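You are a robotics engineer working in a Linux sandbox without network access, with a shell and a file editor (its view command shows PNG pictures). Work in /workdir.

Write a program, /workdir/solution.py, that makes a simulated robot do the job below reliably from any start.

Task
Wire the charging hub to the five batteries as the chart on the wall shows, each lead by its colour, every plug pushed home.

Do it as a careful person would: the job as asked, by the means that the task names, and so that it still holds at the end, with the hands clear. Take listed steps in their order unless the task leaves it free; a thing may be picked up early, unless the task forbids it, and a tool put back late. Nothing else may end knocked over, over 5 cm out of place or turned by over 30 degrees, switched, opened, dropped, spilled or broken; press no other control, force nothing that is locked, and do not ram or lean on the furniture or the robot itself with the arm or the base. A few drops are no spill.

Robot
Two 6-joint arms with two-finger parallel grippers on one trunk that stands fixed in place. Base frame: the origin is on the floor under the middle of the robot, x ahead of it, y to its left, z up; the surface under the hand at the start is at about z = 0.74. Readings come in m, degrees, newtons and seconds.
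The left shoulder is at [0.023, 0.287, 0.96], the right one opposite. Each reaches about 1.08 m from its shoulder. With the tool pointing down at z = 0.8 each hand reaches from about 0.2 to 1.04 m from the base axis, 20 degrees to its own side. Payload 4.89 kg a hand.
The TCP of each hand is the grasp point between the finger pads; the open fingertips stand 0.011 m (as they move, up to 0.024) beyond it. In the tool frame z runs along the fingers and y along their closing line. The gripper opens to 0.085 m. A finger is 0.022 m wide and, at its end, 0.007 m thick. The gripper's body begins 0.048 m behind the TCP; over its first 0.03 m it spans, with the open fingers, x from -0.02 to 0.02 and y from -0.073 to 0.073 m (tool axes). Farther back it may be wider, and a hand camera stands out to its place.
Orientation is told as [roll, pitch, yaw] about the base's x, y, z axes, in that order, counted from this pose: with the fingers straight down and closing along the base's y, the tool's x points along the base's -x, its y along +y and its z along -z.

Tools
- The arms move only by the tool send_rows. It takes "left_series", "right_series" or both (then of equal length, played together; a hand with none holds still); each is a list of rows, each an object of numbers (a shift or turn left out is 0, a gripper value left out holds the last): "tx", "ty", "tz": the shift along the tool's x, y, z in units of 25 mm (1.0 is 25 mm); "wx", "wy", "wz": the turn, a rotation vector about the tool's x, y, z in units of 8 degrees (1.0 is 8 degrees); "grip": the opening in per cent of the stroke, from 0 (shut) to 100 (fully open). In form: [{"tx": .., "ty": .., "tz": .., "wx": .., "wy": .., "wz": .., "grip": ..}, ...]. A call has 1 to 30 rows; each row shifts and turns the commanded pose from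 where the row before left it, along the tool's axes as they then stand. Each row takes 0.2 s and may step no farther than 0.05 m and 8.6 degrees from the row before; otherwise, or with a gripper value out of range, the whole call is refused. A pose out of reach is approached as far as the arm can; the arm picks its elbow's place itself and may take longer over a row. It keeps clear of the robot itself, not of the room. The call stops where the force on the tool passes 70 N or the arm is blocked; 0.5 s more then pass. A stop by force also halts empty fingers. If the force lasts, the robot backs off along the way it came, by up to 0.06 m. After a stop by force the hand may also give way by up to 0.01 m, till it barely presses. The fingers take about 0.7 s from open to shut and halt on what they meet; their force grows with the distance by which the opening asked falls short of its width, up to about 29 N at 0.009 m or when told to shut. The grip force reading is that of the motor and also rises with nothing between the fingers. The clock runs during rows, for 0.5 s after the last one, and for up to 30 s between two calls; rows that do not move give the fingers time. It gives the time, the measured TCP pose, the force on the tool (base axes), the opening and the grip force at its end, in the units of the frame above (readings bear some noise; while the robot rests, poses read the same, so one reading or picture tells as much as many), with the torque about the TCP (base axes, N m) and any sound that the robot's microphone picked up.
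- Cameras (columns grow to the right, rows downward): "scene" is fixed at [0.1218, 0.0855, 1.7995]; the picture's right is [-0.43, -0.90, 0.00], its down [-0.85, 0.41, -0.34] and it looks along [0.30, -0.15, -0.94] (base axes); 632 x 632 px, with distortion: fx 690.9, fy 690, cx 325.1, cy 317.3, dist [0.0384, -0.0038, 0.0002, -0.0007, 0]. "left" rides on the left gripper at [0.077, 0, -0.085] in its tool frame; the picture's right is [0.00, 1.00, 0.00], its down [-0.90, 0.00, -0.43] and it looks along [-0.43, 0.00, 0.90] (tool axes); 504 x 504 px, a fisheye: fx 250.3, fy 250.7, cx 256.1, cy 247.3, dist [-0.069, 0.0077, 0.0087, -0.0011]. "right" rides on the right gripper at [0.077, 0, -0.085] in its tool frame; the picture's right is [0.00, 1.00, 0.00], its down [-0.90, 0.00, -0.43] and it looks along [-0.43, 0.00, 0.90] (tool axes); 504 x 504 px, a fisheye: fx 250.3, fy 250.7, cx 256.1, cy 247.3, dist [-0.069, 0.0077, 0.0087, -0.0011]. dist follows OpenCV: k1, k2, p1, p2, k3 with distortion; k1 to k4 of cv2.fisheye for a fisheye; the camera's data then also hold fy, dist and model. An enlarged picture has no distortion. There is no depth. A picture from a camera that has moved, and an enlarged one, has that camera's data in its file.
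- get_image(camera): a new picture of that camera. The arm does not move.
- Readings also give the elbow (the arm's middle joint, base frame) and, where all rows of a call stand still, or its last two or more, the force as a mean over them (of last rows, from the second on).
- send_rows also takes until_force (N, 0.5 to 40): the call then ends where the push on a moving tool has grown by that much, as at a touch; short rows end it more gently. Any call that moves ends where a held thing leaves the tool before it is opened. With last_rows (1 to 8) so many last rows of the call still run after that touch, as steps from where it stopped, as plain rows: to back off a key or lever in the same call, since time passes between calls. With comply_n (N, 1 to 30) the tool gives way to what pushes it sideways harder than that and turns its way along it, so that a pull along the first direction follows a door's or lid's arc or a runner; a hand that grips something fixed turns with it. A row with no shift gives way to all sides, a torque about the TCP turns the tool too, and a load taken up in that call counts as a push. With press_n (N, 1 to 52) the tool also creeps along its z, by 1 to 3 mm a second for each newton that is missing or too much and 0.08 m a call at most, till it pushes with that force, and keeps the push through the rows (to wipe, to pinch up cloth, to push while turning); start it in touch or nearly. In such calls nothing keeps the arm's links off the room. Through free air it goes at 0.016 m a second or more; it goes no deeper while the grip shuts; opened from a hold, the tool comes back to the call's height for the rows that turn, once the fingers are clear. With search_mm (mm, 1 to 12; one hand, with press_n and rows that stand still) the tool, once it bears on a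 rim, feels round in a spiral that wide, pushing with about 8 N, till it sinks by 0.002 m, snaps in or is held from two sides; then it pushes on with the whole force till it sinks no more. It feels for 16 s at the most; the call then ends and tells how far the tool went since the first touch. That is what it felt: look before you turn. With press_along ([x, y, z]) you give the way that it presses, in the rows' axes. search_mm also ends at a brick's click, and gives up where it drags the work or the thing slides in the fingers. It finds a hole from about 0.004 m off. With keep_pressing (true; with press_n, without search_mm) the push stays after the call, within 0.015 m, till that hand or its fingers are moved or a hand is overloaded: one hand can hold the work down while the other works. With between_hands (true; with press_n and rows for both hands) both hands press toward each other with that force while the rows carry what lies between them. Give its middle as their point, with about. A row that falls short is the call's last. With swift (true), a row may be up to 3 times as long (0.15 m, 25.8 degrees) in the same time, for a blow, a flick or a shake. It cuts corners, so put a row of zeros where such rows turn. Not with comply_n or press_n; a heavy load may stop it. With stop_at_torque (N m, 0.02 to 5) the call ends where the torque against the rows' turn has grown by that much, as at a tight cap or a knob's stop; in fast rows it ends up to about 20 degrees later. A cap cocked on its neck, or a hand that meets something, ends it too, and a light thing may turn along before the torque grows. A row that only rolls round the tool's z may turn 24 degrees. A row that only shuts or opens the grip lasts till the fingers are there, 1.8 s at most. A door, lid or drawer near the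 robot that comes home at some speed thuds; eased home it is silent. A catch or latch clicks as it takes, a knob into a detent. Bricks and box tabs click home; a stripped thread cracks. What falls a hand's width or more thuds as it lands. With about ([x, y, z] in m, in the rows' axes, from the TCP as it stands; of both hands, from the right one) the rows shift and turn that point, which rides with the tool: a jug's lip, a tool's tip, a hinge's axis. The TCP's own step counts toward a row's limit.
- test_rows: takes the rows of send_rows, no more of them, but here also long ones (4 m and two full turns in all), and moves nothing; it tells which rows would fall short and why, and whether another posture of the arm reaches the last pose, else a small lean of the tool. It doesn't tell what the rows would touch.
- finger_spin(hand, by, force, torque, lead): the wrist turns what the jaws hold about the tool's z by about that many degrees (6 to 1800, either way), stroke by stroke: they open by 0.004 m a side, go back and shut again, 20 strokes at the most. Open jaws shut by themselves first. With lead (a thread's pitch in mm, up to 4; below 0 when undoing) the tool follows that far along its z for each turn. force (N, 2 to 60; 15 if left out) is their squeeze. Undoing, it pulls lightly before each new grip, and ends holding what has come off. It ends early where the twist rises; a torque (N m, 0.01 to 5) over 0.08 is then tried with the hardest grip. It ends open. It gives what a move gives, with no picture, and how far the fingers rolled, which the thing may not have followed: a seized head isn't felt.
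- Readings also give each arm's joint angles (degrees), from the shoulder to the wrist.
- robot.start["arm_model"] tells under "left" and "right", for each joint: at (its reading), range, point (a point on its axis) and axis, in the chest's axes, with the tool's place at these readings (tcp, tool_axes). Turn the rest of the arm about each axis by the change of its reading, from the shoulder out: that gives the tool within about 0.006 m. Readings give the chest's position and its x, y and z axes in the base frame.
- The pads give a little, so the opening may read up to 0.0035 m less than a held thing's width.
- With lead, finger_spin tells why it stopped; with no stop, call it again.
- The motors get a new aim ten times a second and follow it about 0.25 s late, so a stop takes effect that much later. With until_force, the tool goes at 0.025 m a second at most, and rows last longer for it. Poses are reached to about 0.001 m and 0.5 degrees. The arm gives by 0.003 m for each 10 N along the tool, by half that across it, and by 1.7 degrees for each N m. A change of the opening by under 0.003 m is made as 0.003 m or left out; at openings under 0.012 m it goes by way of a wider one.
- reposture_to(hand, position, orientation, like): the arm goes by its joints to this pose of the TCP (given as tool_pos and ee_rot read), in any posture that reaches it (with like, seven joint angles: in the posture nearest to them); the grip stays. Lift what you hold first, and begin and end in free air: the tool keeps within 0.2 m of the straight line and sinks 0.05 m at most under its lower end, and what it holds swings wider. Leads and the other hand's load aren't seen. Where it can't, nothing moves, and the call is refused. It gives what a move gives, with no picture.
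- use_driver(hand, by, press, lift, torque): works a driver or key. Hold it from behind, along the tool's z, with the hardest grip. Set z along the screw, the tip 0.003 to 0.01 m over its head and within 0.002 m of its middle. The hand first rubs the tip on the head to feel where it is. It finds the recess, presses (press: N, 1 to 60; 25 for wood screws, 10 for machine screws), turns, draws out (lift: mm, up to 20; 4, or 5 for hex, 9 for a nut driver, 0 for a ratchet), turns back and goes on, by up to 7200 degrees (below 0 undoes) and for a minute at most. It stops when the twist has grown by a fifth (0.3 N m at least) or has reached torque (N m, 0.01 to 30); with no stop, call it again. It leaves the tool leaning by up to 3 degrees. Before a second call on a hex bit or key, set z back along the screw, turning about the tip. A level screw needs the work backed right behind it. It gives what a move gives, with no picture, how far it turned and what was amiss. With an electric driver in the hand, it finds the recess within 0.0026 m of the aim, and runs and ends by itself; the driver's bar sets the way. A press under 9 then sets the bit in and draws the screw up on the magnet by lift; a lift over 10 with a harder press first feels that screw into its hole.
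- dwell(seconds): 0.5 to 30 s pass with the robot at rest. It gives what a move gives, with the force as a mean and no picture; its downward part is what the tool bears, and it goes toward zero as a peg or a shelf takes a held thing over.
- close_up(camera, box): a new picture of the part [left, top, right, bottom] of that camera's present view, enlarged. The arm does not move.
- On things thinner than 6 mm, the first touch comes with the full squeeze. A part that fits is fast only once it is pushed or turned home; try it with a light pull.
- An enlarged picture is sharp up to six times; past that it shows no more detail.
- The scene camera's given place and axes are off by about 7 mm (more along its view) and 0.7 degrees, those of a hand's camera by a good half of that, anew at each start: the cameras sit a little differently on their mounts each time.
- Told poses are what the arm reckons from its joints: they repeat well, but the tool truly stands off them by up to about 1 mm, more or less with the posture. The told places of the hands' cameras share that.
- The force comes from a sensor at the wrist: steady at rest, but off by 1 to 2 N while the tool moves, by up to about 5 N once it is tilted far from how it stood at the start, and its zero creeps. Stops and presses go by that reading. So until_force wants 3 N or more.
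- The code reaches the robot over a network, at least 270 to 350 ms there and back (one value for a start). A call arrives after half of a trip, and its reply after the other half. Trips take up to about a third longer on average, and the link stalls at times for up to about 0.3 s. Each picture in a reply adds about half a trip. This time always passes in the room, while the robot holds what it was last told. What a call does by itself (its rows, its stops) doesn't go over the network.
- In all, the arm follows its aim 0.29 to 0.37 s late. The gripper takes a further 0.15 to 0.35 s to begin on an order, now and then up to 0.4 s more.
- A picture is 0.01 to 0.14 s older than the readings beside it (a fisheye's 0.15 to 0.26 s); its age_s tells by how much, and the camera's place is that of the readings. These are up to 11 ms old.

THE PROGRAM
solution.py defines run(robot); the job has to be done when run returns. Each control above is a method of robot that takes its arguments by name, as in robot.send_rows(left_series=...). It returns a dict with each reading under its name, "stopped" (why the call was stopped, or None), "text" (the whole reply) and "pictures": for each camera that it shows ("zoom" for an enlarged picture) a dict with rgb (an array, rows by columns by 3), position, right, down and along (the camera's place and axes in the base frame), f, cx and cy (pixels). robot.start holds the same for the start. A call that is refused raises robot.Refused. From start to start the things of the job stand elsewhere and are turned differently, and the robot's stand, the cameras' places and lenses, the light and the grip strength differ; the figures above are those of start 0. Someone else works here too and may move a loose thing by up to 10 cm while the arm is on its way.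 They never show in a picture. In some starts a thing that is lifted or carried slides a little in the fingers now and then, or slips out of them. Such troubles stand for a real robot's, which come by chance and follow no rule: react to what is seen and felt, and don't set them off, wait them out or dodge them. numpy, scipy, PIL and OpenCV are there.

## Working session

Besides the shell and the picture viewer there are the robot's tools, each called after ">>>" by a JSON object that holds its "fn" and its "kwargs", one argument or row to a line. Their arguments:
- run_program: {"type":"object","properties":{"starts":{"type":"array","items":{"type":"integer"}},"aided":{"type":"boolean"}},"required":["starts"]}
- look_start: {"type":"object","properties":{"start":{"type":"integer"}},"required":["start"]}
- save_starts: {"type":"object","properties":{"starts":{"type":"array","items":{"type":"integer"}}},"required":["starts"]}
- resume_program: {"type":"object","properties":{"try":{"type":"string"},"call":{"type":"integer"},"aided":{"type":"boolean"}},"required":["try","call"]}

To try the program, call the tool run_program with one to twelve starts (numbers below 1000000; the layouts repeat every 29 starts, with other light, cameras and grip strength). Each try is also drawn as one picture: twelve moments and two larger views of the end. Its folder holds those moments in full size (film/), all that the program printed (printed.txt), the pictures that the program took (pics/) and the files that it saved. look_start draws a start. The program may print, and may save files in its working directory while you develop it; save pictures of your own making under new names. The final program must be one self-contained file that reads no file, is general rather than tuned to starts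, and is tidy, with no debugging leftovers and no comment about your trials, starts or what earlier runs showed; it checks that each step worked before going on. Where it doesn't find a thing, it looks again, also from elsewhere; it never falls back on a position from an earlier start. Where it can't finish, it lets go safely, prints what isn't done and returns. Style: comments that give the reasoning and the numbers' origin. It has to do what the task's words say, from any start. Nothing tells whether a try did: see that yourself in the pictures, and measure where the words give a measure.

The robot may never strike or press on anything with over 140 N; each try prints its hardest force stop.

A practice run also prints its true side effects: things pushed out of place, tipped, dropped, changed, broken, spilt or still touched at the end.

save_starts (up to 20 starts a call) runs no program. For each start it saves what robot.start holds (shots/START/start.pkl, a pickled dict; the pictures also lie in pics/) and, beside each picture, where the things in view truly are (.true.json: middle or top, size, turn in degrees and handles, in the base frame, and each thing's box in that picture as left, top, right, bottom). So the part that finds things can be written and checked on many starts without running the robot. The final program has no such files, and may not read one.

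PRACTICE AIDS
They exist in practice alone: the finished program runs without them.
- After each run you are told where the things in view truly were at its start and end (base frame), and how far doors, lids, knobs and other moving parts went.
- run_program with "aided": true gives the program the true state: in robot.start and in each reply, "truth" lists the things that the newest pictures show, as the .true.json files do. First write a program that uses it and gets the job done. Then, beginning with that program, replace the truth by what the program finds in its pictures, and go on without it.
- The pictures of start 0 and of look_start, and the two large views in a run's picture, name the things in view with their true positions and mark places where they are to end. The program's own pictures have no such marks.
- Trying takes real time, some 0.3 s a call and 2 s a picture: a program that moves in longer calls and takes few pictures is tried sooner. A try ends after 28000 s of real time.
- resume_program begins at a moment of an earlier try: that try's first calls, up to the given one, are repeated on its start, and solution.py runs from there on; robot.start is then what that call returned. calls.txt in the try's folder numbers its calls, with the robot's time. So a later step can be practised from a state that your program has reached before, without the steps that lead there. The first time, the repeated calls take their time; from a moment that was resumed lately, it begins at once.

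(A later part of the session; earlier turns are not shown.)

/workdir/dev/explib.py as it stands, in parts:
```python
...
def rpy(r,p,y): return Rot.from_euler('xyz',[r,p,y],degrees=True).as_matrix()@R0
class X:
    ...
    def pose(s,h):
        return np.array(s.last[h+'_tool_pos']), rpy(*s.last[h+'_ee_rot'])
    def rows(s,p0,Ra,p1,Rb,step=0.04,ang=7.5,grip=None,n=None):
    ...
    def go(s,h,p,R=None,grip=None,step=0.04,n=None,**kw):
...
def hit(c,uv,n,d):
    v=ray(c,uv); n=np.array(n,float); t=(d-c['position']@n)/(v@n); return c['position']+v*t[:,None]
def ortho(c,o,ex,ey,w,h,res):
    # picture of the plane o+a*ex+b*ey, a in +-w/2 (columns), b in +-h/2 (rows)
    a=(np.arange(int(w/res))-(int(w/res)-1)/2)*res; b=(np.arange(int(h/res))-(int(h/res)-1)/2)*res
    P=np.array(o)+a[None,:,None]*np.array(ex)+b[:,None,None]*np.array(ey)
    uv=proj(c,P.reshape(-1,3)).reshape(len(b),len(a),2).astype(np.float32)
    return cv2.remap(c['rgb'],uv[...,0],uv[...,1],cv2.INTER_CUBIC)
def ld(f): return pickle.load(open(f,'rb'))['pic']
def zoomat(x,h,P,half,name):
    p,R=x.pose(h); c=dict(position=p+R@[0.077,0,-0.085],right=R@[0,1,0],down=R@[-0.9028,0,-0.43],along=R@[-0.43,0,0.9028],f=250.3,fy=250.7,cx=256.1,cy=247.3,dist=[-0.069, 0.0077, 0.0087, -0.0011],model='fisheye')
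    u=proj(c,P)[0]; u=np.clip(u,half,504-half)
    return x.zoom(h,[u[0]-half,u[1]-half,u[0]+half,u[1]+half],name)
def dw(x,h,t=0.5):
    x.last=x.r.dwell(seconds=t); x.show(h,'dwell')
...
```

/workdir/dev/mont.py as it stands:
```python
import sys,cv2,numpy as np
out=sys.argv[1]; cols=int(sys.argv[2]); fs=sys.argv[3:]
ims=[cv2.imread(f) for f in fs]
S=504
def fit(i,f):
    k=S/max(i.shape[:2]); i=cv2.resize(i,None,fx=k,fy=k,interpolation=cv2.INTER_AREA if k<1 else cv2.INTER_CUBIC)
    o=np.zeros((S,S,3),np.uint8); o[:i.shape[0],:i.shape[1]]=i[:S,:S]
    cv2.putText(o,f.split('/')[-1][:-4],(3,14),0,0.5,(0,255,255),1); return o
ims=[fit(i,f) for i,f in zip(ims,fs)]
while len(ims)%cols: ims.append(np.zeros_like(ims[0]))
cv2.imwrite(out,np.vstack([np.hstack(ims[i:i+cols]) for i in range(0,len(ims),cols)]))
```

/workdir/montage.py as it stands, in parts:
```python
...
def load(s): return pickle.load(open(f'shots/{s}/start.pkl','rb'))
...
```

View /workdir/v/a.png

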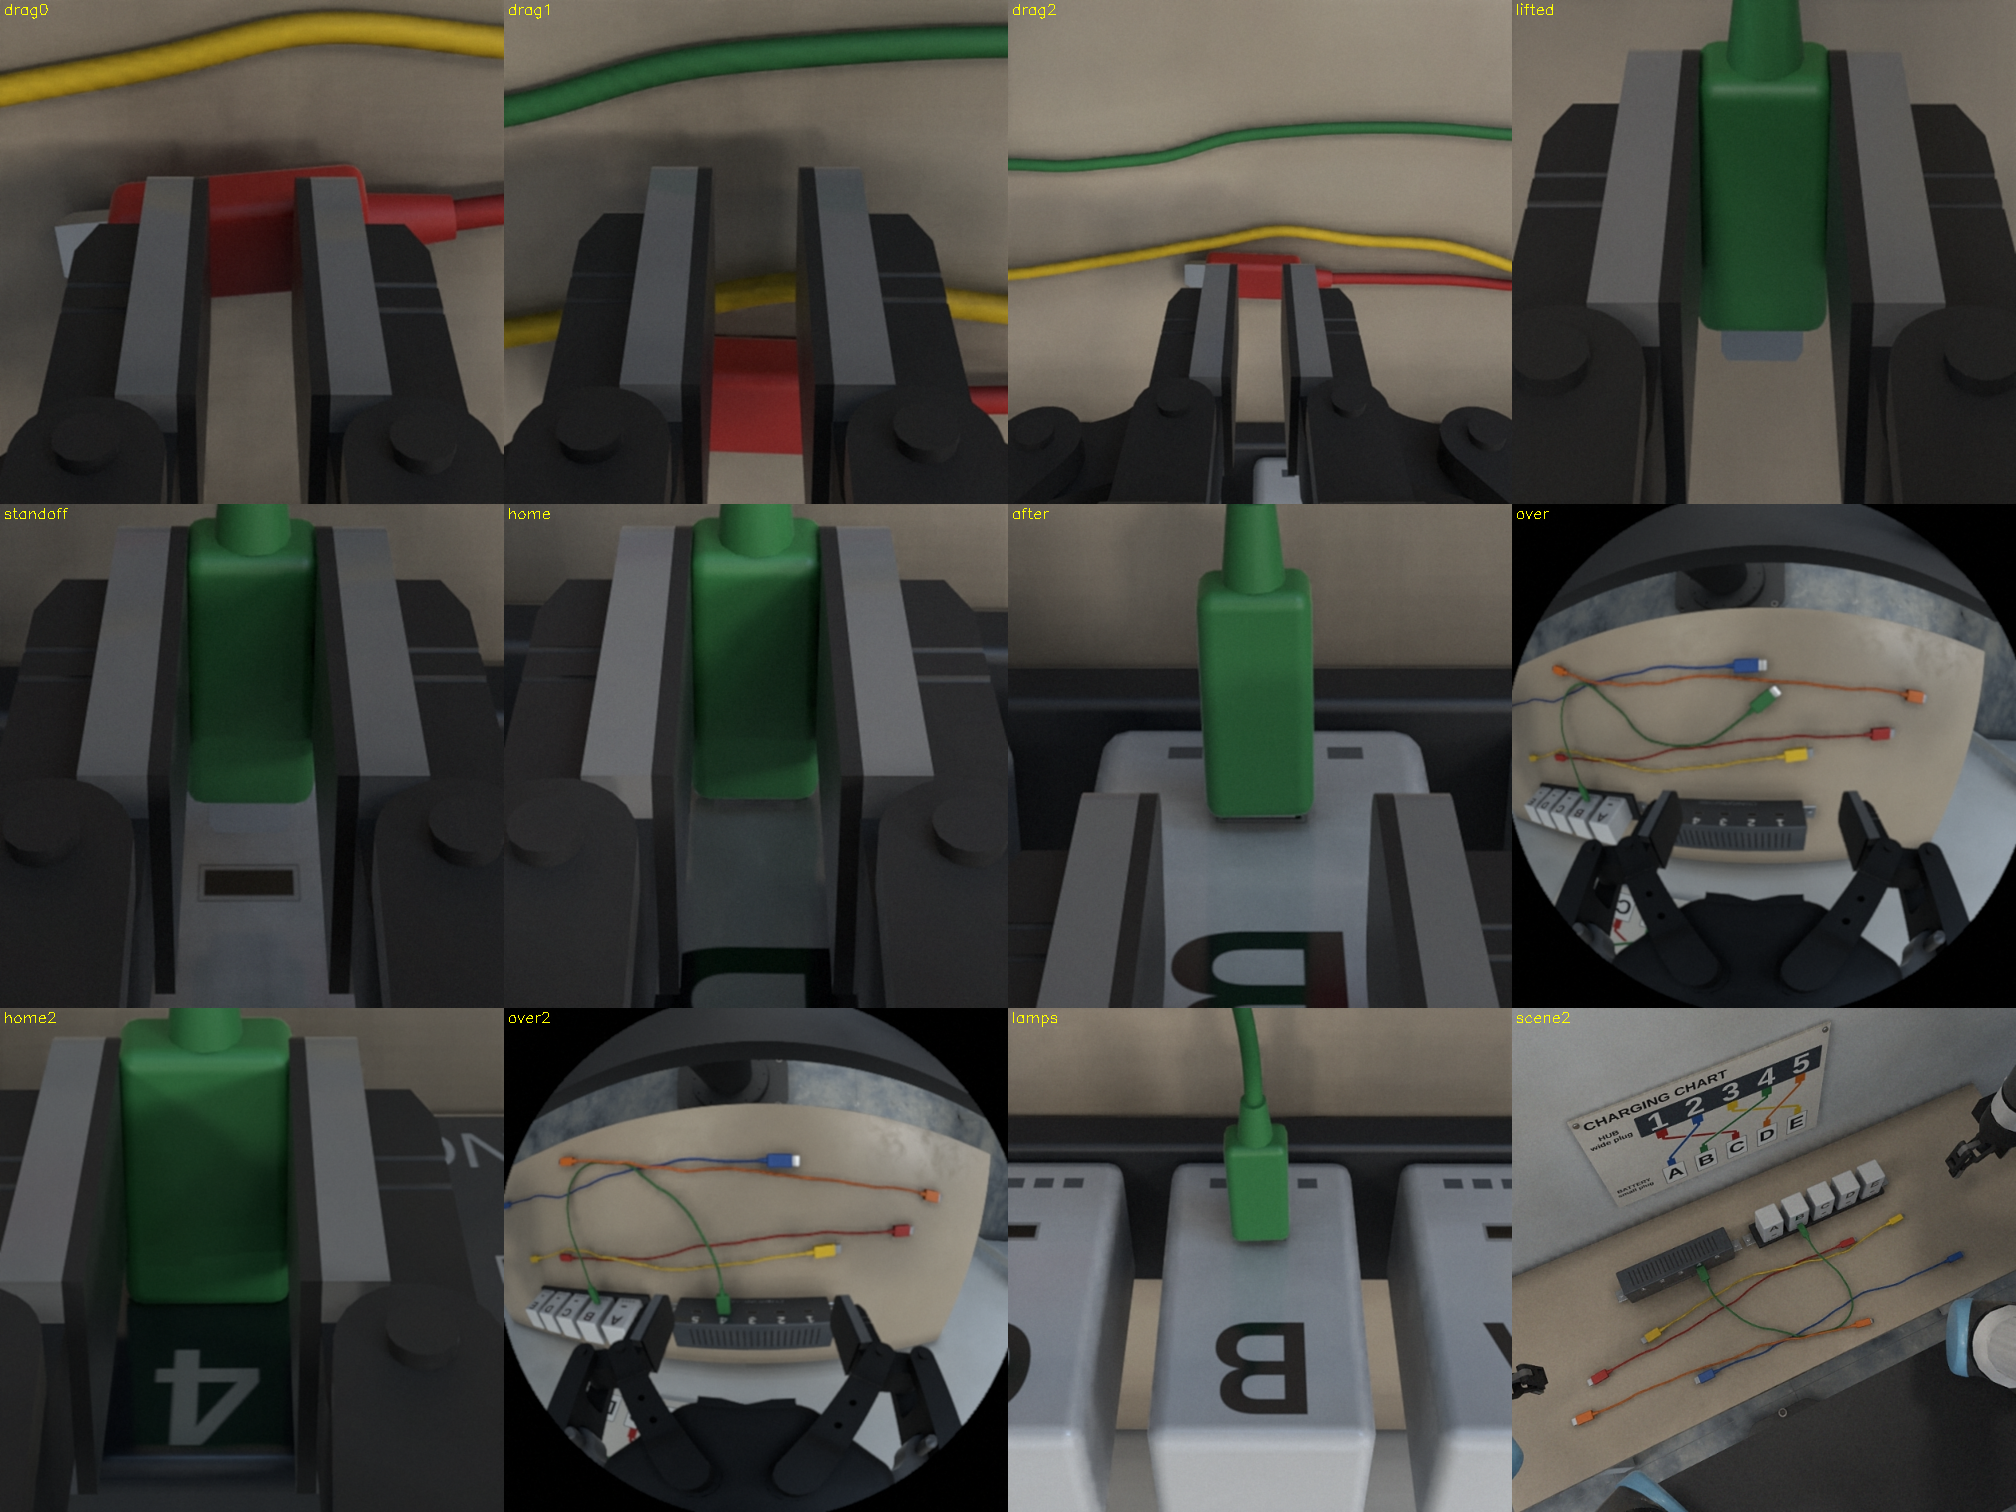

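```bash
cd /workdir; cat >> dev/explib.py <<'E'
CAL0={'left':np.r_[np.array([4.7497,0.158,-5.4939])/1000,np.radians([0.0161,0.0233,-0.0529])],'right':np.r_[np.array([-0.8214,0.3965,-3.07])/1000,np.radians([-0.2015,0.4768,-0.1963])]}
def fix(c,e):
    A=np.array([c['right'],c['down'],c['along']]); c=dict(c); c['position']=c['position']+A.T@e[:3]
    c['right'],c['down'],c['along']=Rot.from_rotvec(e[3:6]).as_matrix().T@A; return c
def grid(im,res,step=0.01):
    im=np.ascontiguousarray(im); h,w=im.shape[:2]; n=step/res
    for i in range(-40,41):
        x=int(round((w-1)/2+i*n)); y=int(round((h-1)/2+i*n))
        if 0<=x<w: cv2.line(im,(x,0),(x,8 if i%5 else 20),(255,255,0),1); cv2.line(im,(x,h//2-3),(x,h//2+3),(255,255,0),1)
        if 0<=y<h: cv2.line(im,(0,y),(8 if i%5 else 20,y),(255,255,0),1); cv2.line(im,(w//2-3,y),(w//2+3,y),(255,255,0),1)
    return im
E
cat > /tmp/m.py <<'E'
import sys; sys.path.insert(0,'/workdir/dev')
from explib import *
D='/workdir/runs/'
L=fix(ld(D+'003_start0/z_hub.pkl'),CAL0['left']); R=fix(ld(D+'003_start0/z_bat.pkl'),CAL0['right'])
a=grid(ortho(L,[0.4918,0.0956,0.776],[0,-1,0],[0,0,-1],0.32,0.12,0.00025),0.00025)
b=grid(ortho(R,[0.492,-0.215,0.776],[0,-1,0],[0,0,-1],0.32,0.12,0.00025),0.00025)
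S=pickle.load(open('/workdir/shots/0/start.pkl','rb'))['pictures']
c=grid(ortho(fix(S['left'],CAL0['left']),[0.4918,0.0956,0.80],[0,-1,0],[-1,0,0],0.32,0.12,0.00025),0.00025)
d=grid(ortho(fix(S['right'],CAL0['right']),[0.492,-0.215,0.825],[0,-1,0],[-1,0,0],0.32,0.12,0.00025),0.00025)
cv2.imwrite('/workdir/v/a.png',cv2.convertScaleAbs(np.vstack([a,b,c,d]),alpha=1.5)[...,::-1])
c=fix(ld(D+'004_start0/right0z.pkl'),CAL0['right'])
print('base bottom',hit(c,[[250,52]],[0,0,1],0.74))
x=hit(c,[[250,52]],[0,0,1],0.74)[0,0]
print('base top',hit(c,[[250,97]],[1,0,0],x),'bat bottom',hit(c,[[250,122],[120,150],[393,150]],[1,0,0],0.492))
print('port',hit(c,[[219,208],[294,208],[297,237],[218,237],[224,211],[291,211],[293,233],[223,233]],[1,0,0],0.492))
c=fix(ld(D+'004_start0/left0z.pkl'),CAL0['left'])
print('hub port',hit(c,[[201,196],[295,196],[297,232],[198,232],[205,199],[291,199],[293,228],[203,228],[250,355],[250,67]],[1,0,0],0.4918))
E
python3 /tmp/m.py
```

```text
base bottom [[ 0.49   -0.2156  0.74  ]]
base top [[ 0.49   -0.2157  0.7514]] bat bottom [[ 0.492  -0.2157  0.7549]
 [ 0.492  -0.2355  0.7612]
 [ 0.492  -0.1939  0.7612]]
port [[ 0.492  -0.2202  0.7731]
 [ 0.492  -0.2094  0.7731]
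 [ 0.492  -0.2092  0.7786]
 [ 0.492  -0.2203  0.7786]
 [ 0.492  -0.2195  0.7737]
 [ 0.492  -0.2099  0.7737]
 [ 0.492  -0.2097  0.7779]
 [ 0.492  -0.2196  0.7779]]
hub port [[0.4918 0.0888 0.7732]
 [0.4918 0.103  0.7733]
 [0.4918 0.103  0.7804]
 [0.4918 0.0886 0.7803]
 [0.4918 0.0895 0.7738]
 [0.4918 0.1024 0.7739]
 [0.4918 0.1025 0.7796]
 [0.4918 0.0893 0.7796]
 [0.4918 0.0962 0.8014]
 [0.4918 0.0962 0.7431]]
```

View /workdir/v/a.png

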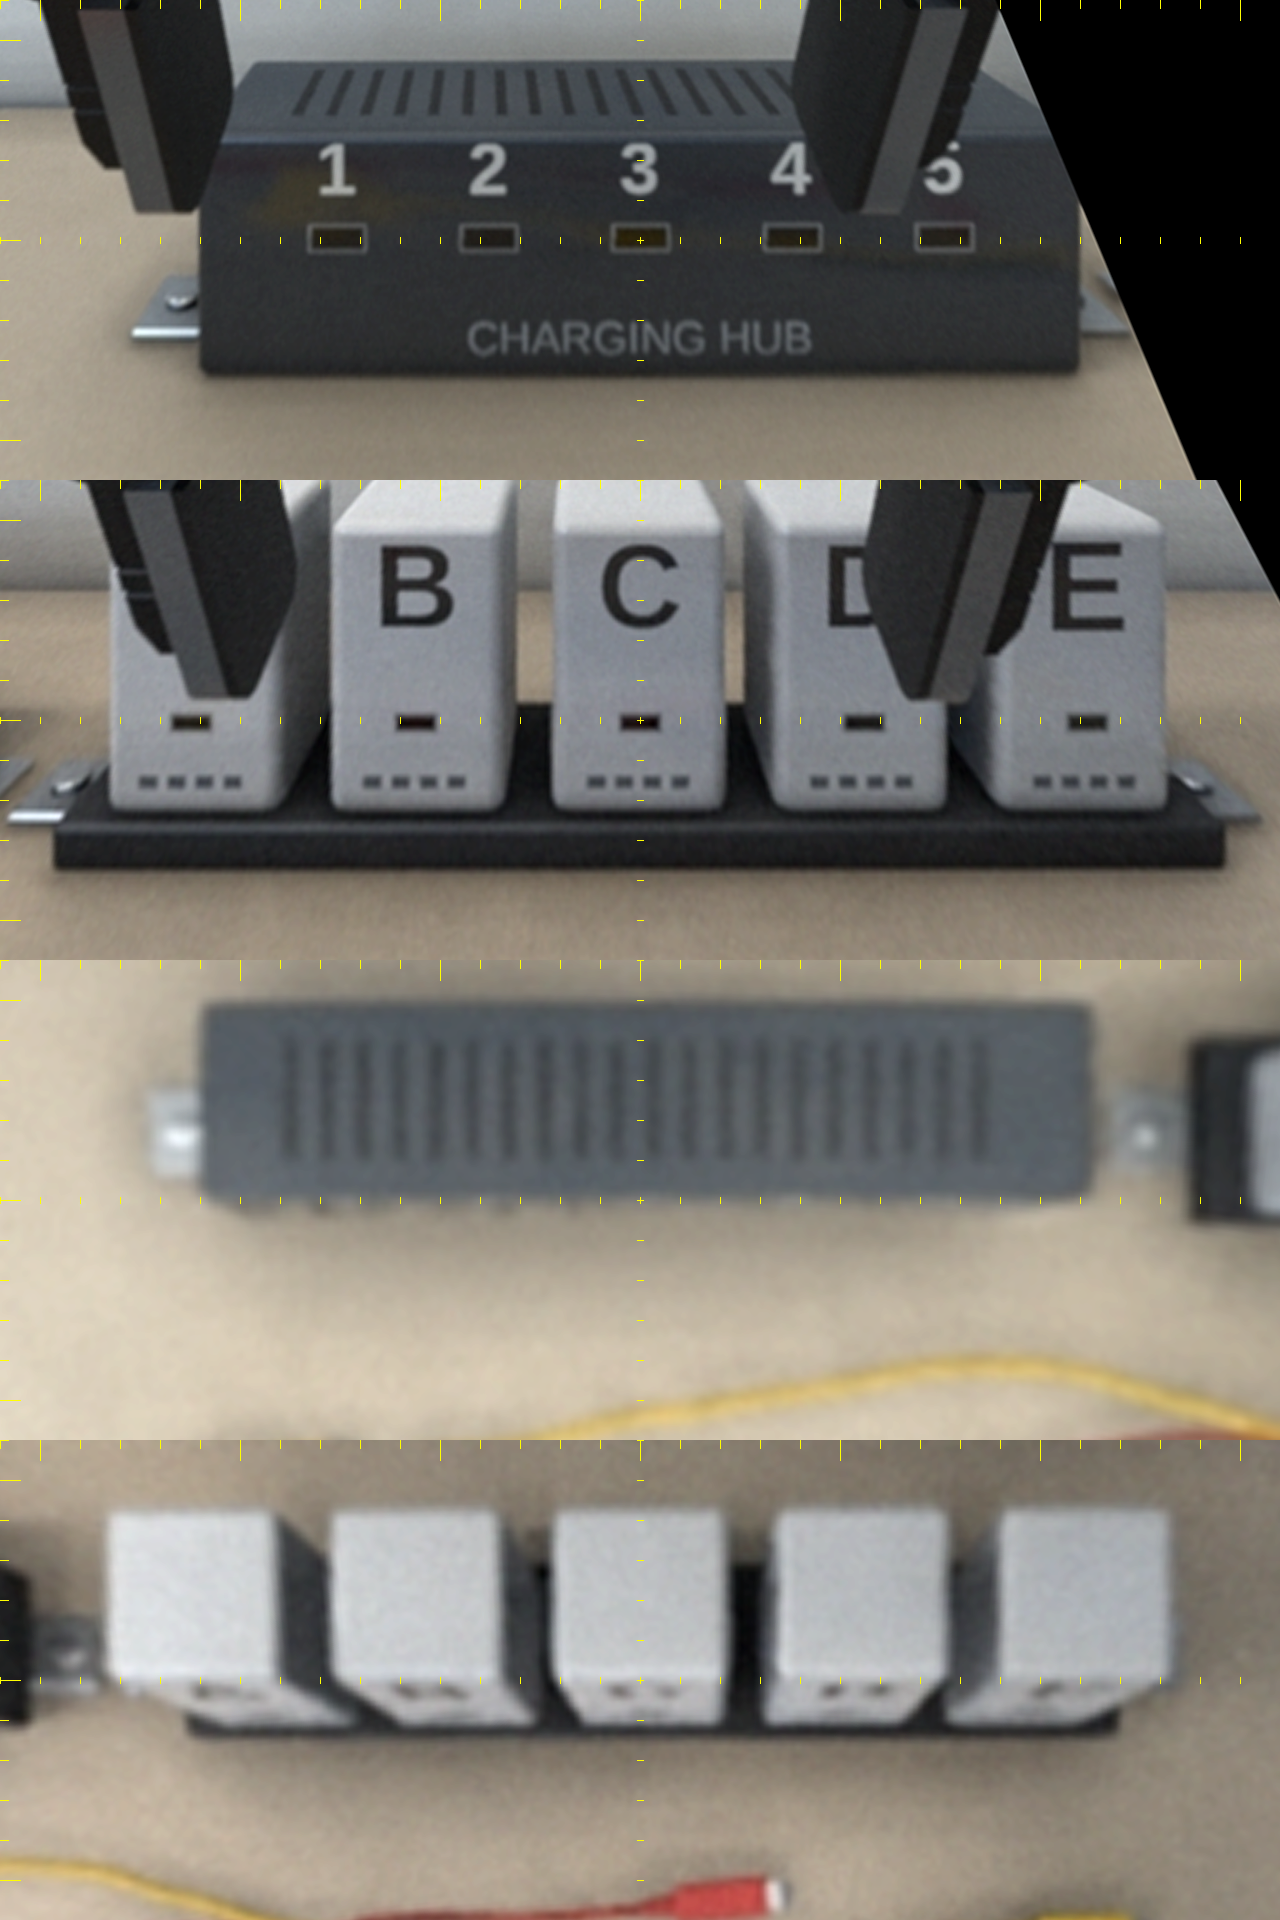

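```bash
cd /workdir; cat > /tmp/st.py <<'E'
import sys,json; sys.path.insert(0,'/workdir/dev')
from explib import *
def coarse(c,kind):
    res=0.002; top=0.802 if kind=='hub' else 0.824
    o=np.array([0.55,0,top]); im=ortho(c,o,[0,-1,0],[-1,0,0],1.3,0.5,res).astype(np.float32)+4
    lum=np.log(im.mean(2)); warm=np.log(im[...,0]/im[...,2])
    W,H=(0.26,0.09) if kind=='hub' else (0.30,0.08)
    a=(np.arange(int(W/res))-(int(W/res)-1)/2)*res; b=(np.arange(int(H/res))-(int(H/res)-1)/2)*res
    A,B=np.meshgrid(a,b)
    if kind=='hub':
        m=(abs(A)<0.11)&(abs(B)<0.025); tl=-1.0*m; tw=-1.0*m
    else:
        m=(abs(A)<0.133)&(abs(B)<0.021); cell=abs((A+0.028)%0.056-0.028)<0.021
        tl=np.where(m,np.where(cell,0.5,-1.0),0); tw=-1.0*m
    s=sum(cv2.matchTemplate(f,cv2.GaussianBlur(t.astype(np.float32),(0,0),1.5),cv2.TM_CCOEFF_NORMED) for f,t in((lum,tl),(warm,tw)))/2
    j,i=np.unravel_index(s.argmax(),s.shape)
    s2=s.copy(); s2[max(0,j-15):j+15,max(0,i-40):i+40]=0
    return np.array([o[0]-(j-(s.shape[0]-1)/2)*res-(0.025 if kind=='hub' else 0.021),-(i-(s.shape[1]-1)/2)*res]),s.max(),s2.max()
out={}
for s in range(29):
    S=pickle.load(open(f'/workdir/shots/{s}/start.pkl','rb'))['pictures']
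    h,a,a2=coarse(S['left'],'hub'); r,b,b2=coarse(S['right'],'rack')
    th={}
    for c in ['scene','left','right']:
        for t in json.load(open(f'/workdir/shots/{s}/pics/000_{c}.true.json'))['things']: th[t['name']]=t
    X=(h[0]+r[0])/2; Y=(h[1]+r[1]+0.31)/2; out[s]=(X,Y)
    near=[f"{n[0]}{n.split()[1][0]}:{(X-t['centre'][0])*1000:.0f}@{(t['centre'][1]-Y)*1000:.0f}" for n,t in th.items() if 'plug' in n and X-t['centre'][0]<0.07]
    print(s,h,f'{a:.2f} {a2:.2f}',r,f'{b:.2f} {b2:.2f}',(h-r),near)
pickle.dump(out,open('/workdir/dev/stations.pkl','wb'))
E
python3 /tmp/st.py
```

```text
0 [0.494 0.09 ] 0.95 0.63 [ 0.487 -0.216] 0.74 0.46 [0.007 0.306] ['rs:53@-327', 'ys:64@-442']
1 [0.588 0.056] 0.80 0.55 [ 0.591 -0.264] 0.64 0.50 [-0.003  0.32 ] ['yw:27@80', 'gw:62@14']
2 [0.5   0.152] 0.78 0.64 [ 0.487 -0.17 ] 0.76 0.48 [0.013 0.322] ['rw:9@185', 'rs:49@-361', 'yw:60@95', 'ys:64@-453', 'gs:68@-520']
3 [0.442 0.102] 0.77 0.62 [ 0.437 -0.208] 0.68 0.50 [0.005 0.31 ] ['rs:11@-267', 'yw:16@184', 'ys:47@-356', 'gs:55@-436']
4 [0.586 0.1  ] 0.76 0.44 [ 0.595 -0.216] 0.73 0.55 [-0.009  0.316] ['rw:14@228', 'rs:48@-318', 'bw:53@-20', 'ys:54@-422', 'gw:60@115']
5 [0.546 0.048] 0.83 0.49 [ 0.539 -0.326] 0.57 0.54 [0.007 0.374] ['rw:36@88', 'rs:9@-458', 'yw:13@203', 'ys:21@-339']
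6 [ 0.542 -0.006] 0.78 0.42 [ 0.539 -0.31 ] 0.67 0.52 [0.003 0.304] ['rw:41@171', 'rs:42@-377']
7 [0.442 0.196] 0.84 0.59 [ 0.435 -0.114] 0.74 0.50 [0.007 0.31 ] ['rw:15@81', 'rs:30@-466', 'yw:28@186', 'ys:31@-362', 'gw:51@6']
8 [0.442 0.194] 0.87 0.59 [ 0.439 -0.12 ] 0.61 0.41 [0.003 0.314] ['rw:38@275', 'rs:39@-272', 'yw:24@110', 'ys:12@-438']
9 [0.444 0.188] 0.92 0.62 [ 0.441 -0.114] 0.75 0.50 [0.003 0.302] ['rs:32@-314', 'yw:39@15', 'ys:54@-522', 'gw:53@128']
10 [ 0.438 -0.004] 0.94 0.59 [ 0.431 -0.314] 0.55 0.39 [0.007 0.31 ] ['rs:34@-373', 'ys:55@-456']
11 [0.436 0.042] 0.78 0.49 [ 0.441 -0.266] 0.61 0.45 [-0.005  0.308] ['rw:8@83', 'rs:6@-465', 'gw:44@36']
12 [0.49 0.21] 0.86 0.69 [ 0.489 -0.12 ] 0.77 0.50 [0.001 0.33 ] ['rs:49@-309', 'yw:46@113', 'ys:21@-434']
13 [ 0.49 -0.  ] 0.93 0.61 [ 0.477 -0.372] 0.54 0.45 [0.013 0.372] ['yw:62@188', 'ys:57@-360']
14 [0.484 0.094] 0.90 0.69 [ 0.487 -0.218] 0.68 0.55 [-0.003  0.312] ['rw:5@258', 'yw:16@126']
15 [0.488 0.188] 0.91 0.58 [ 0.487 -0.116] 0.77 0.53 [0.001 0.304] ['rw:56@178', 'yw:53@28', 'ys:33@-519']
16 [0.538 0.1  ] 0.87 0.48 [ 0.537 -0.218] 0.54 0.38 [0.001 0.318] ['rw:59@204', 'rs:43@-342', 'yw:29@137', 'ys:8@-410', 'gs:14@-531']
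17 [0.44  0.206] 0.88 0.64 [ 0.435 -0.116] 0.70 0.42 [0.005 0.322] ['rs:41@-373', 'yw:66@94', 'gw:39@178']
18 [0.44 0.21] 0.82 0.63 [ 0.443 -0.118] 0.80 0.53 [-0.003  0.328] ['rs:35@-350', 'bw:68@40', 'yw:48@77']
19 [0.542 0.096] 0.84 0.52 [ 0.549 -0.214] 0.77 0.56 [-0.007  0.31 ] ['yw:70@51', 'gw:46@182', 'gs:27@-366', 'ow:14@255']
20 [0.492 0.15 ] 0.93 0.63 [ 0.491 -0.166] 0.74 0.60 [0.001 0.316] ['gw:39@142']
21 [0.442 0.088] 0.93 0.56 [ 0.435 -0.216] 0.64 0.52 [0.007 0.304] ['rw:40@191', 'rs:17@-356', 'yw:60@45']
22 [0.442 0.05 ] 0.93 0.62 [ 0.441 -0.266] 0.74 0.60 [0.001 0.316] ['bs:45@-353', 'yw:33@38', 'ys:62@-507']
23 [0.44  0.038] 0.84 0.54 [ 0.435 -0.264] 0.56 0.42 [0.005 0.302] ['rw:16@63', 'rs:33@-484', 'yw:45@194']
24 [0.54  0.156] 0.86 0.69 [ 0.531 -0.164] 0.60 0.40 [0.009 0.32 ] ['rw:40@160', 'rs:35@-388', 'yw:30@96', 'gs:40@-456']
25 [0.438 0.042] 0.89 0.57 [ 0.433 -0.266] 0.59 0.45 [0.005 0.308] ['rw:66@233', 'rs:57@-315', 'yw:8@157', 'ys:38@-390']
26 [0.49  0.044] 0.84 0.65 [ 0.489 -0.262] 0.69 0.53 [0.001 0.306] ['rw:14@53', 'rs:14@-495']
27 [0.44  0.044] 0.92 0.56 [ 0.439 -0.268] 0.59 0.46 [0.001 0.312] ['rw:10@289', 'rs:14@-258', 'ys:15@-342']
28 [ 0.488 -0.006] 0.89 0.49 [ 0.483 -0.318] 0.58 0.41 [0.005 0.312] ['yw:31@47', 'gw:60@127', 'gs:21@-416']
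```

```bash
cd /workdir; cat > dev/e5.py <<'E'
def tr(x,name,cam='left'):
    return [ (t['centre'],t['yaw'],t['tilt']) for t in x.r.get_image(camera=cam)['truth'] if t['name']==name]
def drag(x,h,name,P,R,tip,g,press=0.0015,d=np.array([-1.,0,0]),n=4):
    # tip: contact point in the tool frame; P: where it goes
    print('=====',name)
    p=np.array(P)-R@tip
    x.go(h,p+[0,0,0.04],R,grip=g); x.go(h,p+[0,0,0.006],R); dw(x,h); f0=np.array(x.last[h+'_mean force'])
    x.go(h,p+[0,0,-0.012],R,step=0.001,until_force=3)
    print('touch z',(x.pose(h)[0]+R@tip)[2])
    def step(v):
        t=R.T@v/0.025
        x.last=x.r.send_rows(**{h+'_series':[dict(tx=t[0]/2,ty=t[1]/2,tz=t[2]/2)]*2+[dict(tx=0.)]*2})
        f=np.array(x.last[h+'_mean force'])-f0; print(x.pose(h)[0],f,'mu',np.hypot(f[0],f[1])/f[2])
    step(np.array([0,0,-press]))
    zoomat(x,h,P,50,name.replace(' ','_')+'0')
    for i in range(n): step(d*0.006)
    zoomat(x,h,P+d*0.02,50,name.replace(' ','_')+'1')
    x.go(h,x.pose(h)[0]+[0,0,0.06],R)
    print(name,tr(x,name,h))
def run(robot):
    x=X(robot)
    x.go('right',[0.40,-0.40,0.95],rpy(0,0,0))
    h='left'
    x.go(h,[0.35,0.25,0.88],rpy(0,0,0))
    drag(x,h,'table',np.array([0.42,0.42,0.74]),rpy(0,0,0),np.array([0,0,0.024]),10,n=2)
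    drag(x,h,'blue wide plug',np.array([0.299,0.129,0.749]),rpy(0,0,0),np.array([0,0,0.024]),10)
    # roll +10: the finger at -y is lower; use roll -10 so that the finger beyond the blade (+y) is lower
    drag(x,h,'orange wide plug',np.array([0.326,0.362,0.749]),rpy(-8,0,0),np.array([0,-0.0135,0.0235]),32)
    drag(x,h,'red wide plug',np.array([0.384,0.31,0.749]),rpy(0,-20,0),np.array([0.008,0,0.024]),10)
    drag(x,h,'table2',np.array([0.42,0.45,0.74]),rpy(0,-20,0),np.array([0.008,0,0.024]),10,n=2)
E
cat dev/explib.py dev/e5.py > solution.py
```

```text
(no output)
```

>>> {"fn": "run_program", "kwargs": {
  "starts": [0],
  "aided": true
}}

```text
start 0: the program crashed; ended at 55 s after 34 calls; force stops 0; side effects: none; picture: runs/007_start0/film.png
truly, at the start (base frame, m): red lead middle [0.41, 0.037, 0.742]; red wide plug middle [0.384, 0.31, 0.744], turned 6.0 degrees; red small plug middle [0.437, -0.235, 0.744], turned -174.0 degrees; blue lead middle [0.302, -0.145, 0.742]; blue wide plug middle [0.299, 0.129, 0.744], turned 0.0 degrees; blue small plug middle [0.302, -0.417, 0.744], turned -180.0 degrees; yellow lead middle [0.429, -0.079, 0.743]; yellow wide plug middle [0.415, 0.191, 0.744], turned 8.0 degrees; yellow small plug middle [0.426, -0.35, 0.744], turned -179.0 degrees; green lead middle [0.373, -0.151, 0.742]; green wide plug middle [0.346, 0.122, 0.744], turned 6.0 degrees; green small plug middle [0.401, -0.422, 0.744], turned -174.0 degrees; orange lead middle [0.312, 0.085, 0.743]; orange wide plug middle [0.326, 0.359, 0.744], turned -3.0 degrees; orange small plug middle [0.266, -0.181, 0.745], turned 157.0 degrees
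truly, at the end (base frame, m): red lead middle [0.41, 0.037, 0.742]; red wide plug middle [0.384, 0.31, 0.744], turned 6.0 degrees; red small plug middle [0.437, -0.235, 0.744], turned -174.0 degrees; blue lead middle [0.299, -0.145, 0.742]; blue wide plug middle [0.28, 0.128, 0.744], turned 2.0 degrees; blue small plug middle [0.302, -0.417, 0.744], turned -180.0 degrees; yellow lead middle [0.429, -0.079, 0.743]; yellow wide plug middle [0.415, 0.191, 0.744], turned 8.0 degrees; yellow small plug middle [0.426, -0.35, 0.744], turned -179.0 degrees; green lead middle [0.373, -0.151, 0.742]; green wide plug middle [0.346, 0.122, 0.744], turned 6.0 degrees; green small plug middle [0.401, -0.422, 0.744], turned -174.0 degrees; orange lead middle [0.312, 0.085, 0.743]; orange wide plug middle [0.326, 0.359, 0.744], turned -3.0 degrees; orange small plug middle [0.266, -0.182, 0.745], turned 157.0 degrees
.3, 0.1, 0.5] M [-0.01, -0.06, 0.01] w 0.0076 0.1 None []
dwell t 24.3 [0.2993, 0.1291, 0.7793] [0.0, 0.2, -0.1] F [-0.3, 0.2, 0.5] M [-0.01, -0.06, 0.01] w 0.0076 0.0 None []
go [0.299 0.129 0.761] real 2.0 t 26.8 [0.2992, 0.1291, 0.773] [0.0, 0.2, -0.1] F [-0.2, 0.1, 0.9] M [-0.03, -0.04, 0.01] w 0.0076 0.1 stopped in row 8 (left hand): the force on the tool changed by as much as was asked; the commanded pose now lies on the row's line, as far along as the tool got []
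touch z 0.749
[0.2992 0.1291 0.773 ] [-1.03  0.26  5.47] mu 0.19420636313108758
[0.2949 0.1291 0.7729] [ 2.71 -0.53  4.75] mu 0.581334790378277
[0.2888 0.1289 0.7731] [ 2.54 -0.12  3.95] mu 0.64375520650547
[0.2823 0.1282 0.7728] [2.5  0.31 4.14] mu 0.6084895364545737
[0.2762 0.1286 0.7729] [ 2.62 -0.57  5.1 ] mu 0.5257425498836574
go [0.2762 0.1286 0.8329] real 1.6 t 37.8 [0.275, 0.1292, 0.8314] [0.0, 0.0, -0.1] F [-0.4, -1.2, -0.1] M [0.17, -0.06, -0.01] w 0.0076 0.0 None []
blue wide plug [([0.28, 0.128, 0.744], 2.0, 90)]
===== orange wide plug
go [0.326  0.3786 0.8104] real 1.4 t 40.6 [0.3254, 0.3784, 0.8108] [-8.2, 0.2, 0.0] F [-0.3, -0.6, 0.8] M [0.1, -0.04, 0.02] w 0.0275 0.2 None []
go [0.326  0.3786 0.7764] real 0.8 t 41.7 [0.3263, 0.3788, 0.7921] [-8.0, 0.3, 0.1] F [-0.1, 0.0, -0.2] M [0.0, -0.01, 0.01] w 0.0275 0.1 None []
dwell t 43.0 [0.326, 0.3786, 0.7923] [-7.9, 0.2, 0.1] F [-0.4, -0.6, -0.2] M [0.07, -0.06, 0.01] w 0.0275 0.1 None []
go [0.326  0.3786 0.7584] real 1.5 t 51.6 [0.326, 0.3785, 0.7912] [-8.0, 0.2, 0.1] F [-1.1, -1.0, -0.4] M [0.12, -0.14, 0.04] w 0.0275 0.0 None []
touch z 0.769807537247534
[0.326  0.3785 0.7912] [-0.85 -0.38 -0.03] mu -31.035821597344903
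Traceback (most recent call last):
  File "solution.py", line 118, in run
    drag(x,h,'orange wide plug',np.array([0.326,0.362,0.749]),rpy(-8,0,0),np.array([0,-0.0135,0.0235]),32)
    ~~~~^^^^^^^^^^^^^^^^^^^^^^^^^^^^^^^^^^^^^^^^^^^^^^^^^^^^^^^^^^^^^^^^^^^^^^^^^^^^^^^^^^^^^^^^^^^^^^^^^^
  File "solution.py", line 106, in drag
    for i in range(n): step(d*0.006)
                       ~~~~^^^^^^^^^
  File "solution.py", line 103, in step
    f=np.array(x.last[h+'_mean force'])-f0; print(x.pose(h)[0],f,'mu',np.hypot(f[0],f[1])/f[2])
               ~~~~~~^^^^^^^^^^^^^^^^^
KeyError: 'left_mean force'
```

```bash
cd /workdir; R=$(ls -d runs/* | tail -1); grep -a -v -E "^(go|dwell)" $R/printed.txt | cut -c1-200; cd $R; python3 ../../dev/mont.py ../../v/a.png 4 blue*.png orange*.png red*.png table2*.png
```

```text
===== table
touch z 0.74
[0.42   0.4199 0.764 ] [-0.95  0.09  5.7 ] mu 0.16741291842926026
[0.4154 0.42   0.7642] [3.88 0.4  5.81] mu 0.6713535390316058
[0.4098 0.42   0.7642] [3.65 0.08 5.15] mu 0.7089080790413633
table []
===== blue wide plug
touch z 0.749
[0.2992 0.1291 0.773 ] [-1.03  0.26  5.47] mu 0.19420636313108758
[0.2949 0.1291 0.7729] [ 2.71 -0.53  4.75] mu 0.581334790378277
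[0.2888 0.1289 0.7731] [ 2.54 -0.12  3.95] mu 0.64375520650547
[0.2823 0.1282 0.7728] [2.5  0.31 4.14] mu 0.6084895364545737
[0.2762 0.1286 0.7729] [ 2.62 -0.57  5.1 ] mu 0.5257425498836574
blue wide plug [([0.28, 0.128, 0.744], 2.0, 90)]
===== orange wide plug
touch z 0.769807537247534
[0.326  0.3785 0.7912] [-0.85 -0.38 -0.03] mu -31.035821597344903
Traceback (most recent call last):
  File "solution.py", line 118, in run
    drag(x,h,'orange wide plug',np.array([0.326,0.362,0.749]),rpy(-8,0,0),np.array([0,-0.0135,0.0235]),32)
    ~~~~^^^^^^^^^^^^^^^^^^^^^^^^^^^^^^^^^^^^^^^^^^^^^^^^^^^^^^^^^^^^^^^^^^^^^^^^^^^^^^^^^^^^^^^^^^^^^^^^^^
  File "solution.py", line 106, in drag
    for i in range(n): step(d*0.006)
                       ~~~~^^^^^^^^^
  File "solution.py", line 103, in step
    f=np.array(x.last[h+'_mean force'])-f0; print(x.pose(h)[0],f,'mu',np.hypot(f[0],f[1])/f[2])
               ~~~~~~^^^^^^^^^^^^^^^^^
KeyError: 'left_mean force'[ WARN:0@0.039] global loadsave.cpp:275 findDecoder imread_('red*.png'): can't open/read file: check file path/integrity
[ WARN:0@0.039] global loadsave.cpp:275 findDecoder imread_('table2*.png'): can't open/read file: check file path/integrity
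Traceback (most recent call last):
  File "/workdir/runs/007_start0/../../dev/mont.py", line 9, in <module>
    ims=[fit(i,f) for i,f in zip(ims,fs)]
         ~~~^^^^^
  File "/workdir/runs/007_start0/../../dev/mont.py", line 6, in fit
    k=S/max(i.shape[:2]); i=cv2.resize(i,None,fx=k,fy=k,interpolation=cv2.INTER_AREA if k<1 else cv2.INTER_CUBIC)
            ^^^^^^^
AttributeError: 'NoneType' object has no attribute 'shape'
```

View /workdir/v/a.png

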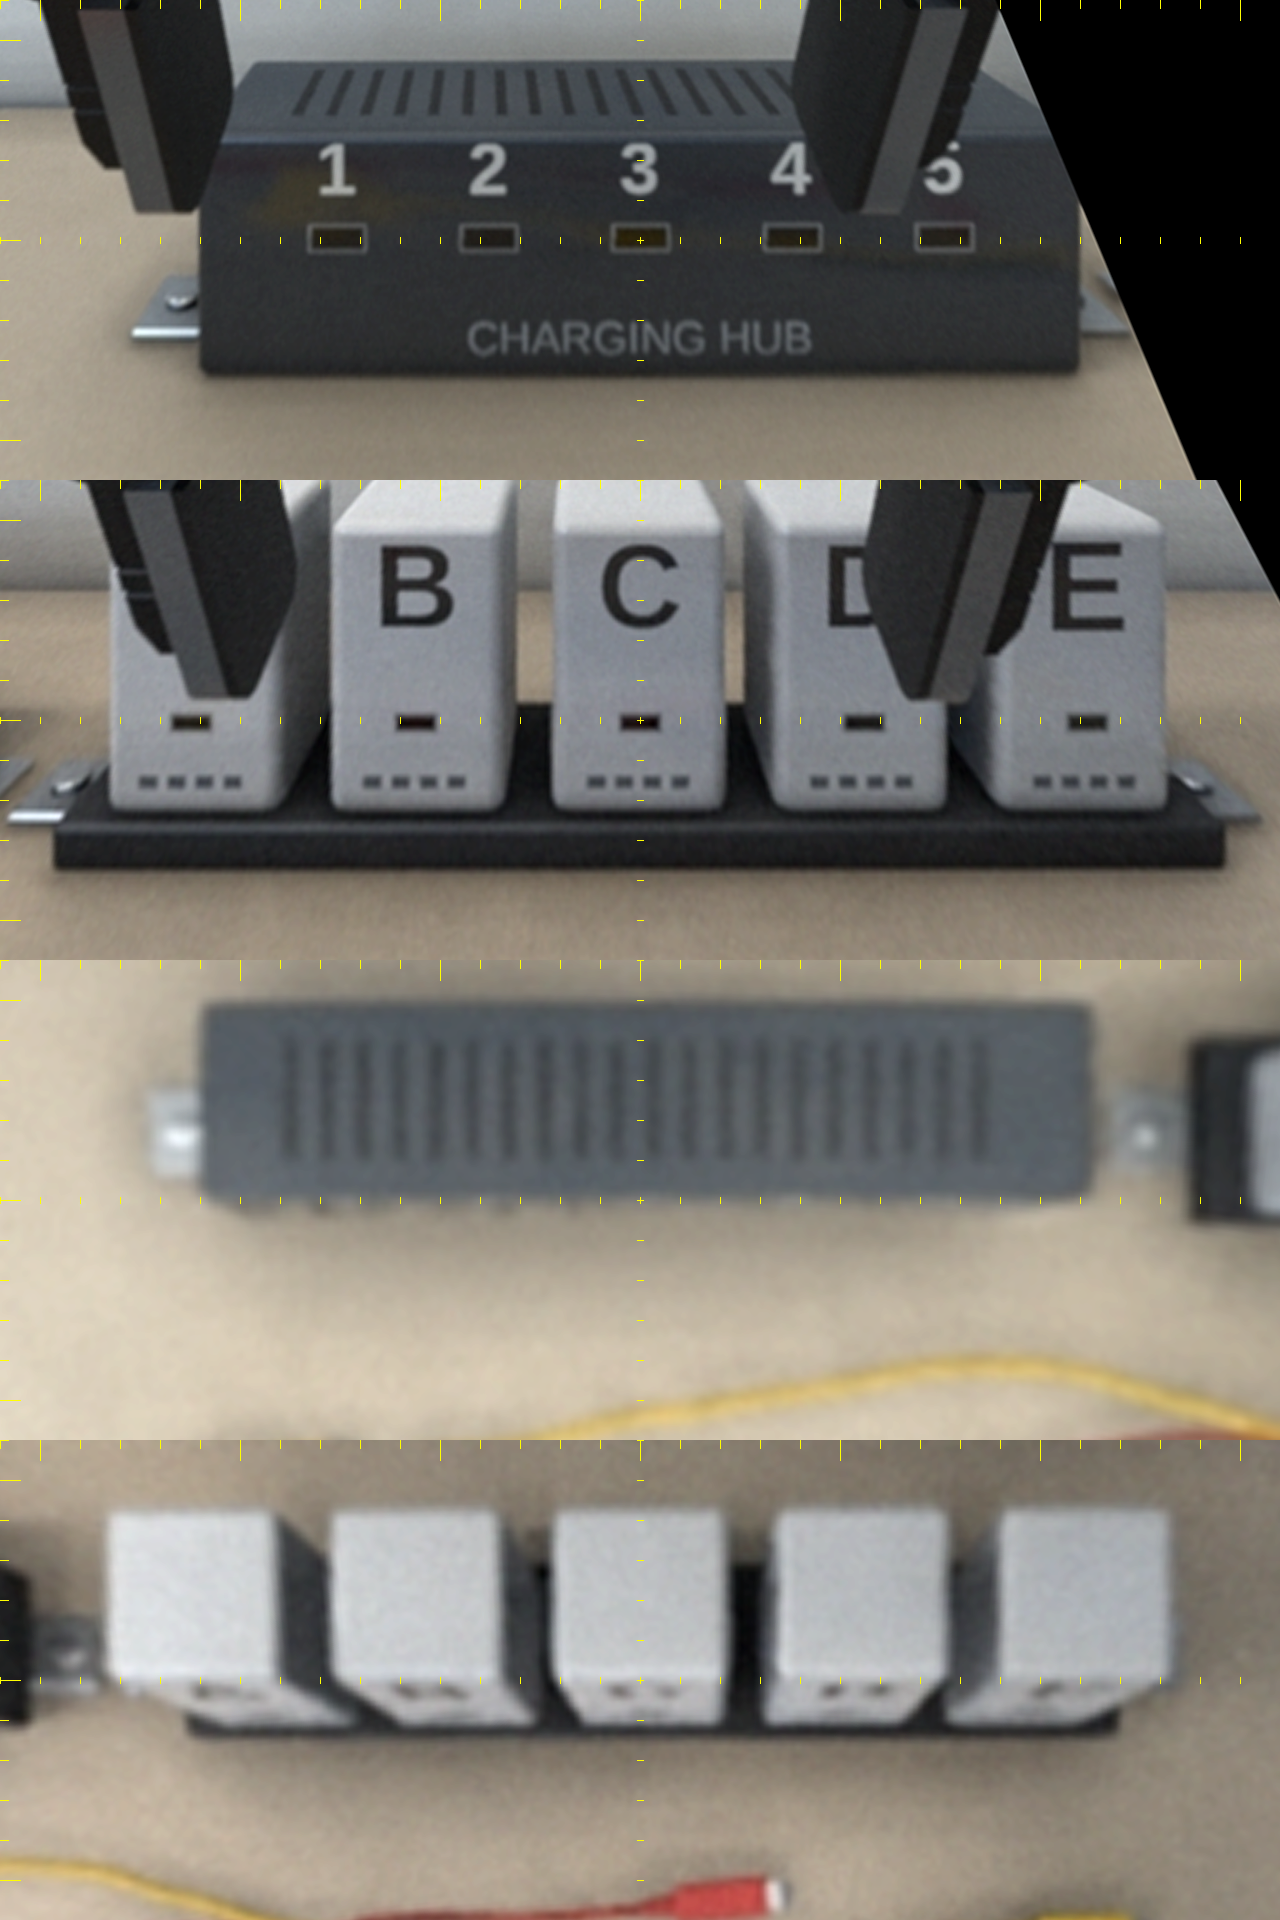

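```bash
cd /workdir; cat > dev/e6.py <<'E'
def test(x,h,p,R,via=None):
    p0,Ra=x.pose(h); rows=[]
    for (q,Rb) in [(np.array(p)+[0,0,0.1],R),(np.array(p,float),R)]:
        rows+=x.rows(p0,Ra,q,Rb,n=1); p0,Ra=q,Rb
    return x.r.test_rows(**{h+'_series':rows})
def lean(yaw,l): return rpy(0,-l,yaw)
def run(robot):
    x=X(robot)
    x.go('right',[0.40,-0.50,0.95],rpy(0,0,0))
    x.go('left',[0.38,0.25,0.88],rpy(0,0,0))
    r=test(x,'left',[0.326,0.3786,0.77],rpy(-8,0,0)); print(r)
    r=test(x,'left',[0.326,0.3786,0.77],rpy(0,0,0)); print(r)
    seen={}
    import re
    def grid(h,yaw,l,ys):
        print(h,'yaw',yaw,'lean',l,'ys',ys)
        for X_ in (0.40,0.36,0.32,0.28,0.24,0.20):
            line=''
            for y in ys:
                t=test(x,h,[X_,y,0.764],lean(yaw,l))['text']
                k=re.sub(r'[-0-9.]+','#',t)
                if k not in seen: seen[k]=(chr(97+len(seen)),t)
                line+=seen[k][0]+' '
            print(X_,line)
    ys=[0.5,0.42,0.35,0.28,0.21,0.14,0.07,0.0,-0.1,-0.2]
    grid('left',90,10,ys); grid('left',90,0,ys); grid('left',0,10,ys)
    x.go('left',[0.40,0.55,0.95],rpy(0,0,0))
    x.go('right',[0.38,-0.1,0.88],rpy(0,0,0))
    grid('right',90,10,[0.45,0.38,0.3,0.2,0.1,0.0])
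    grid('right',-90,10,[-y for y in ys])
    for k,v in seen.items(): print(v)
E
cat dev/explib.py dev/e6.py > solution.py
```

```text
(no output)
```

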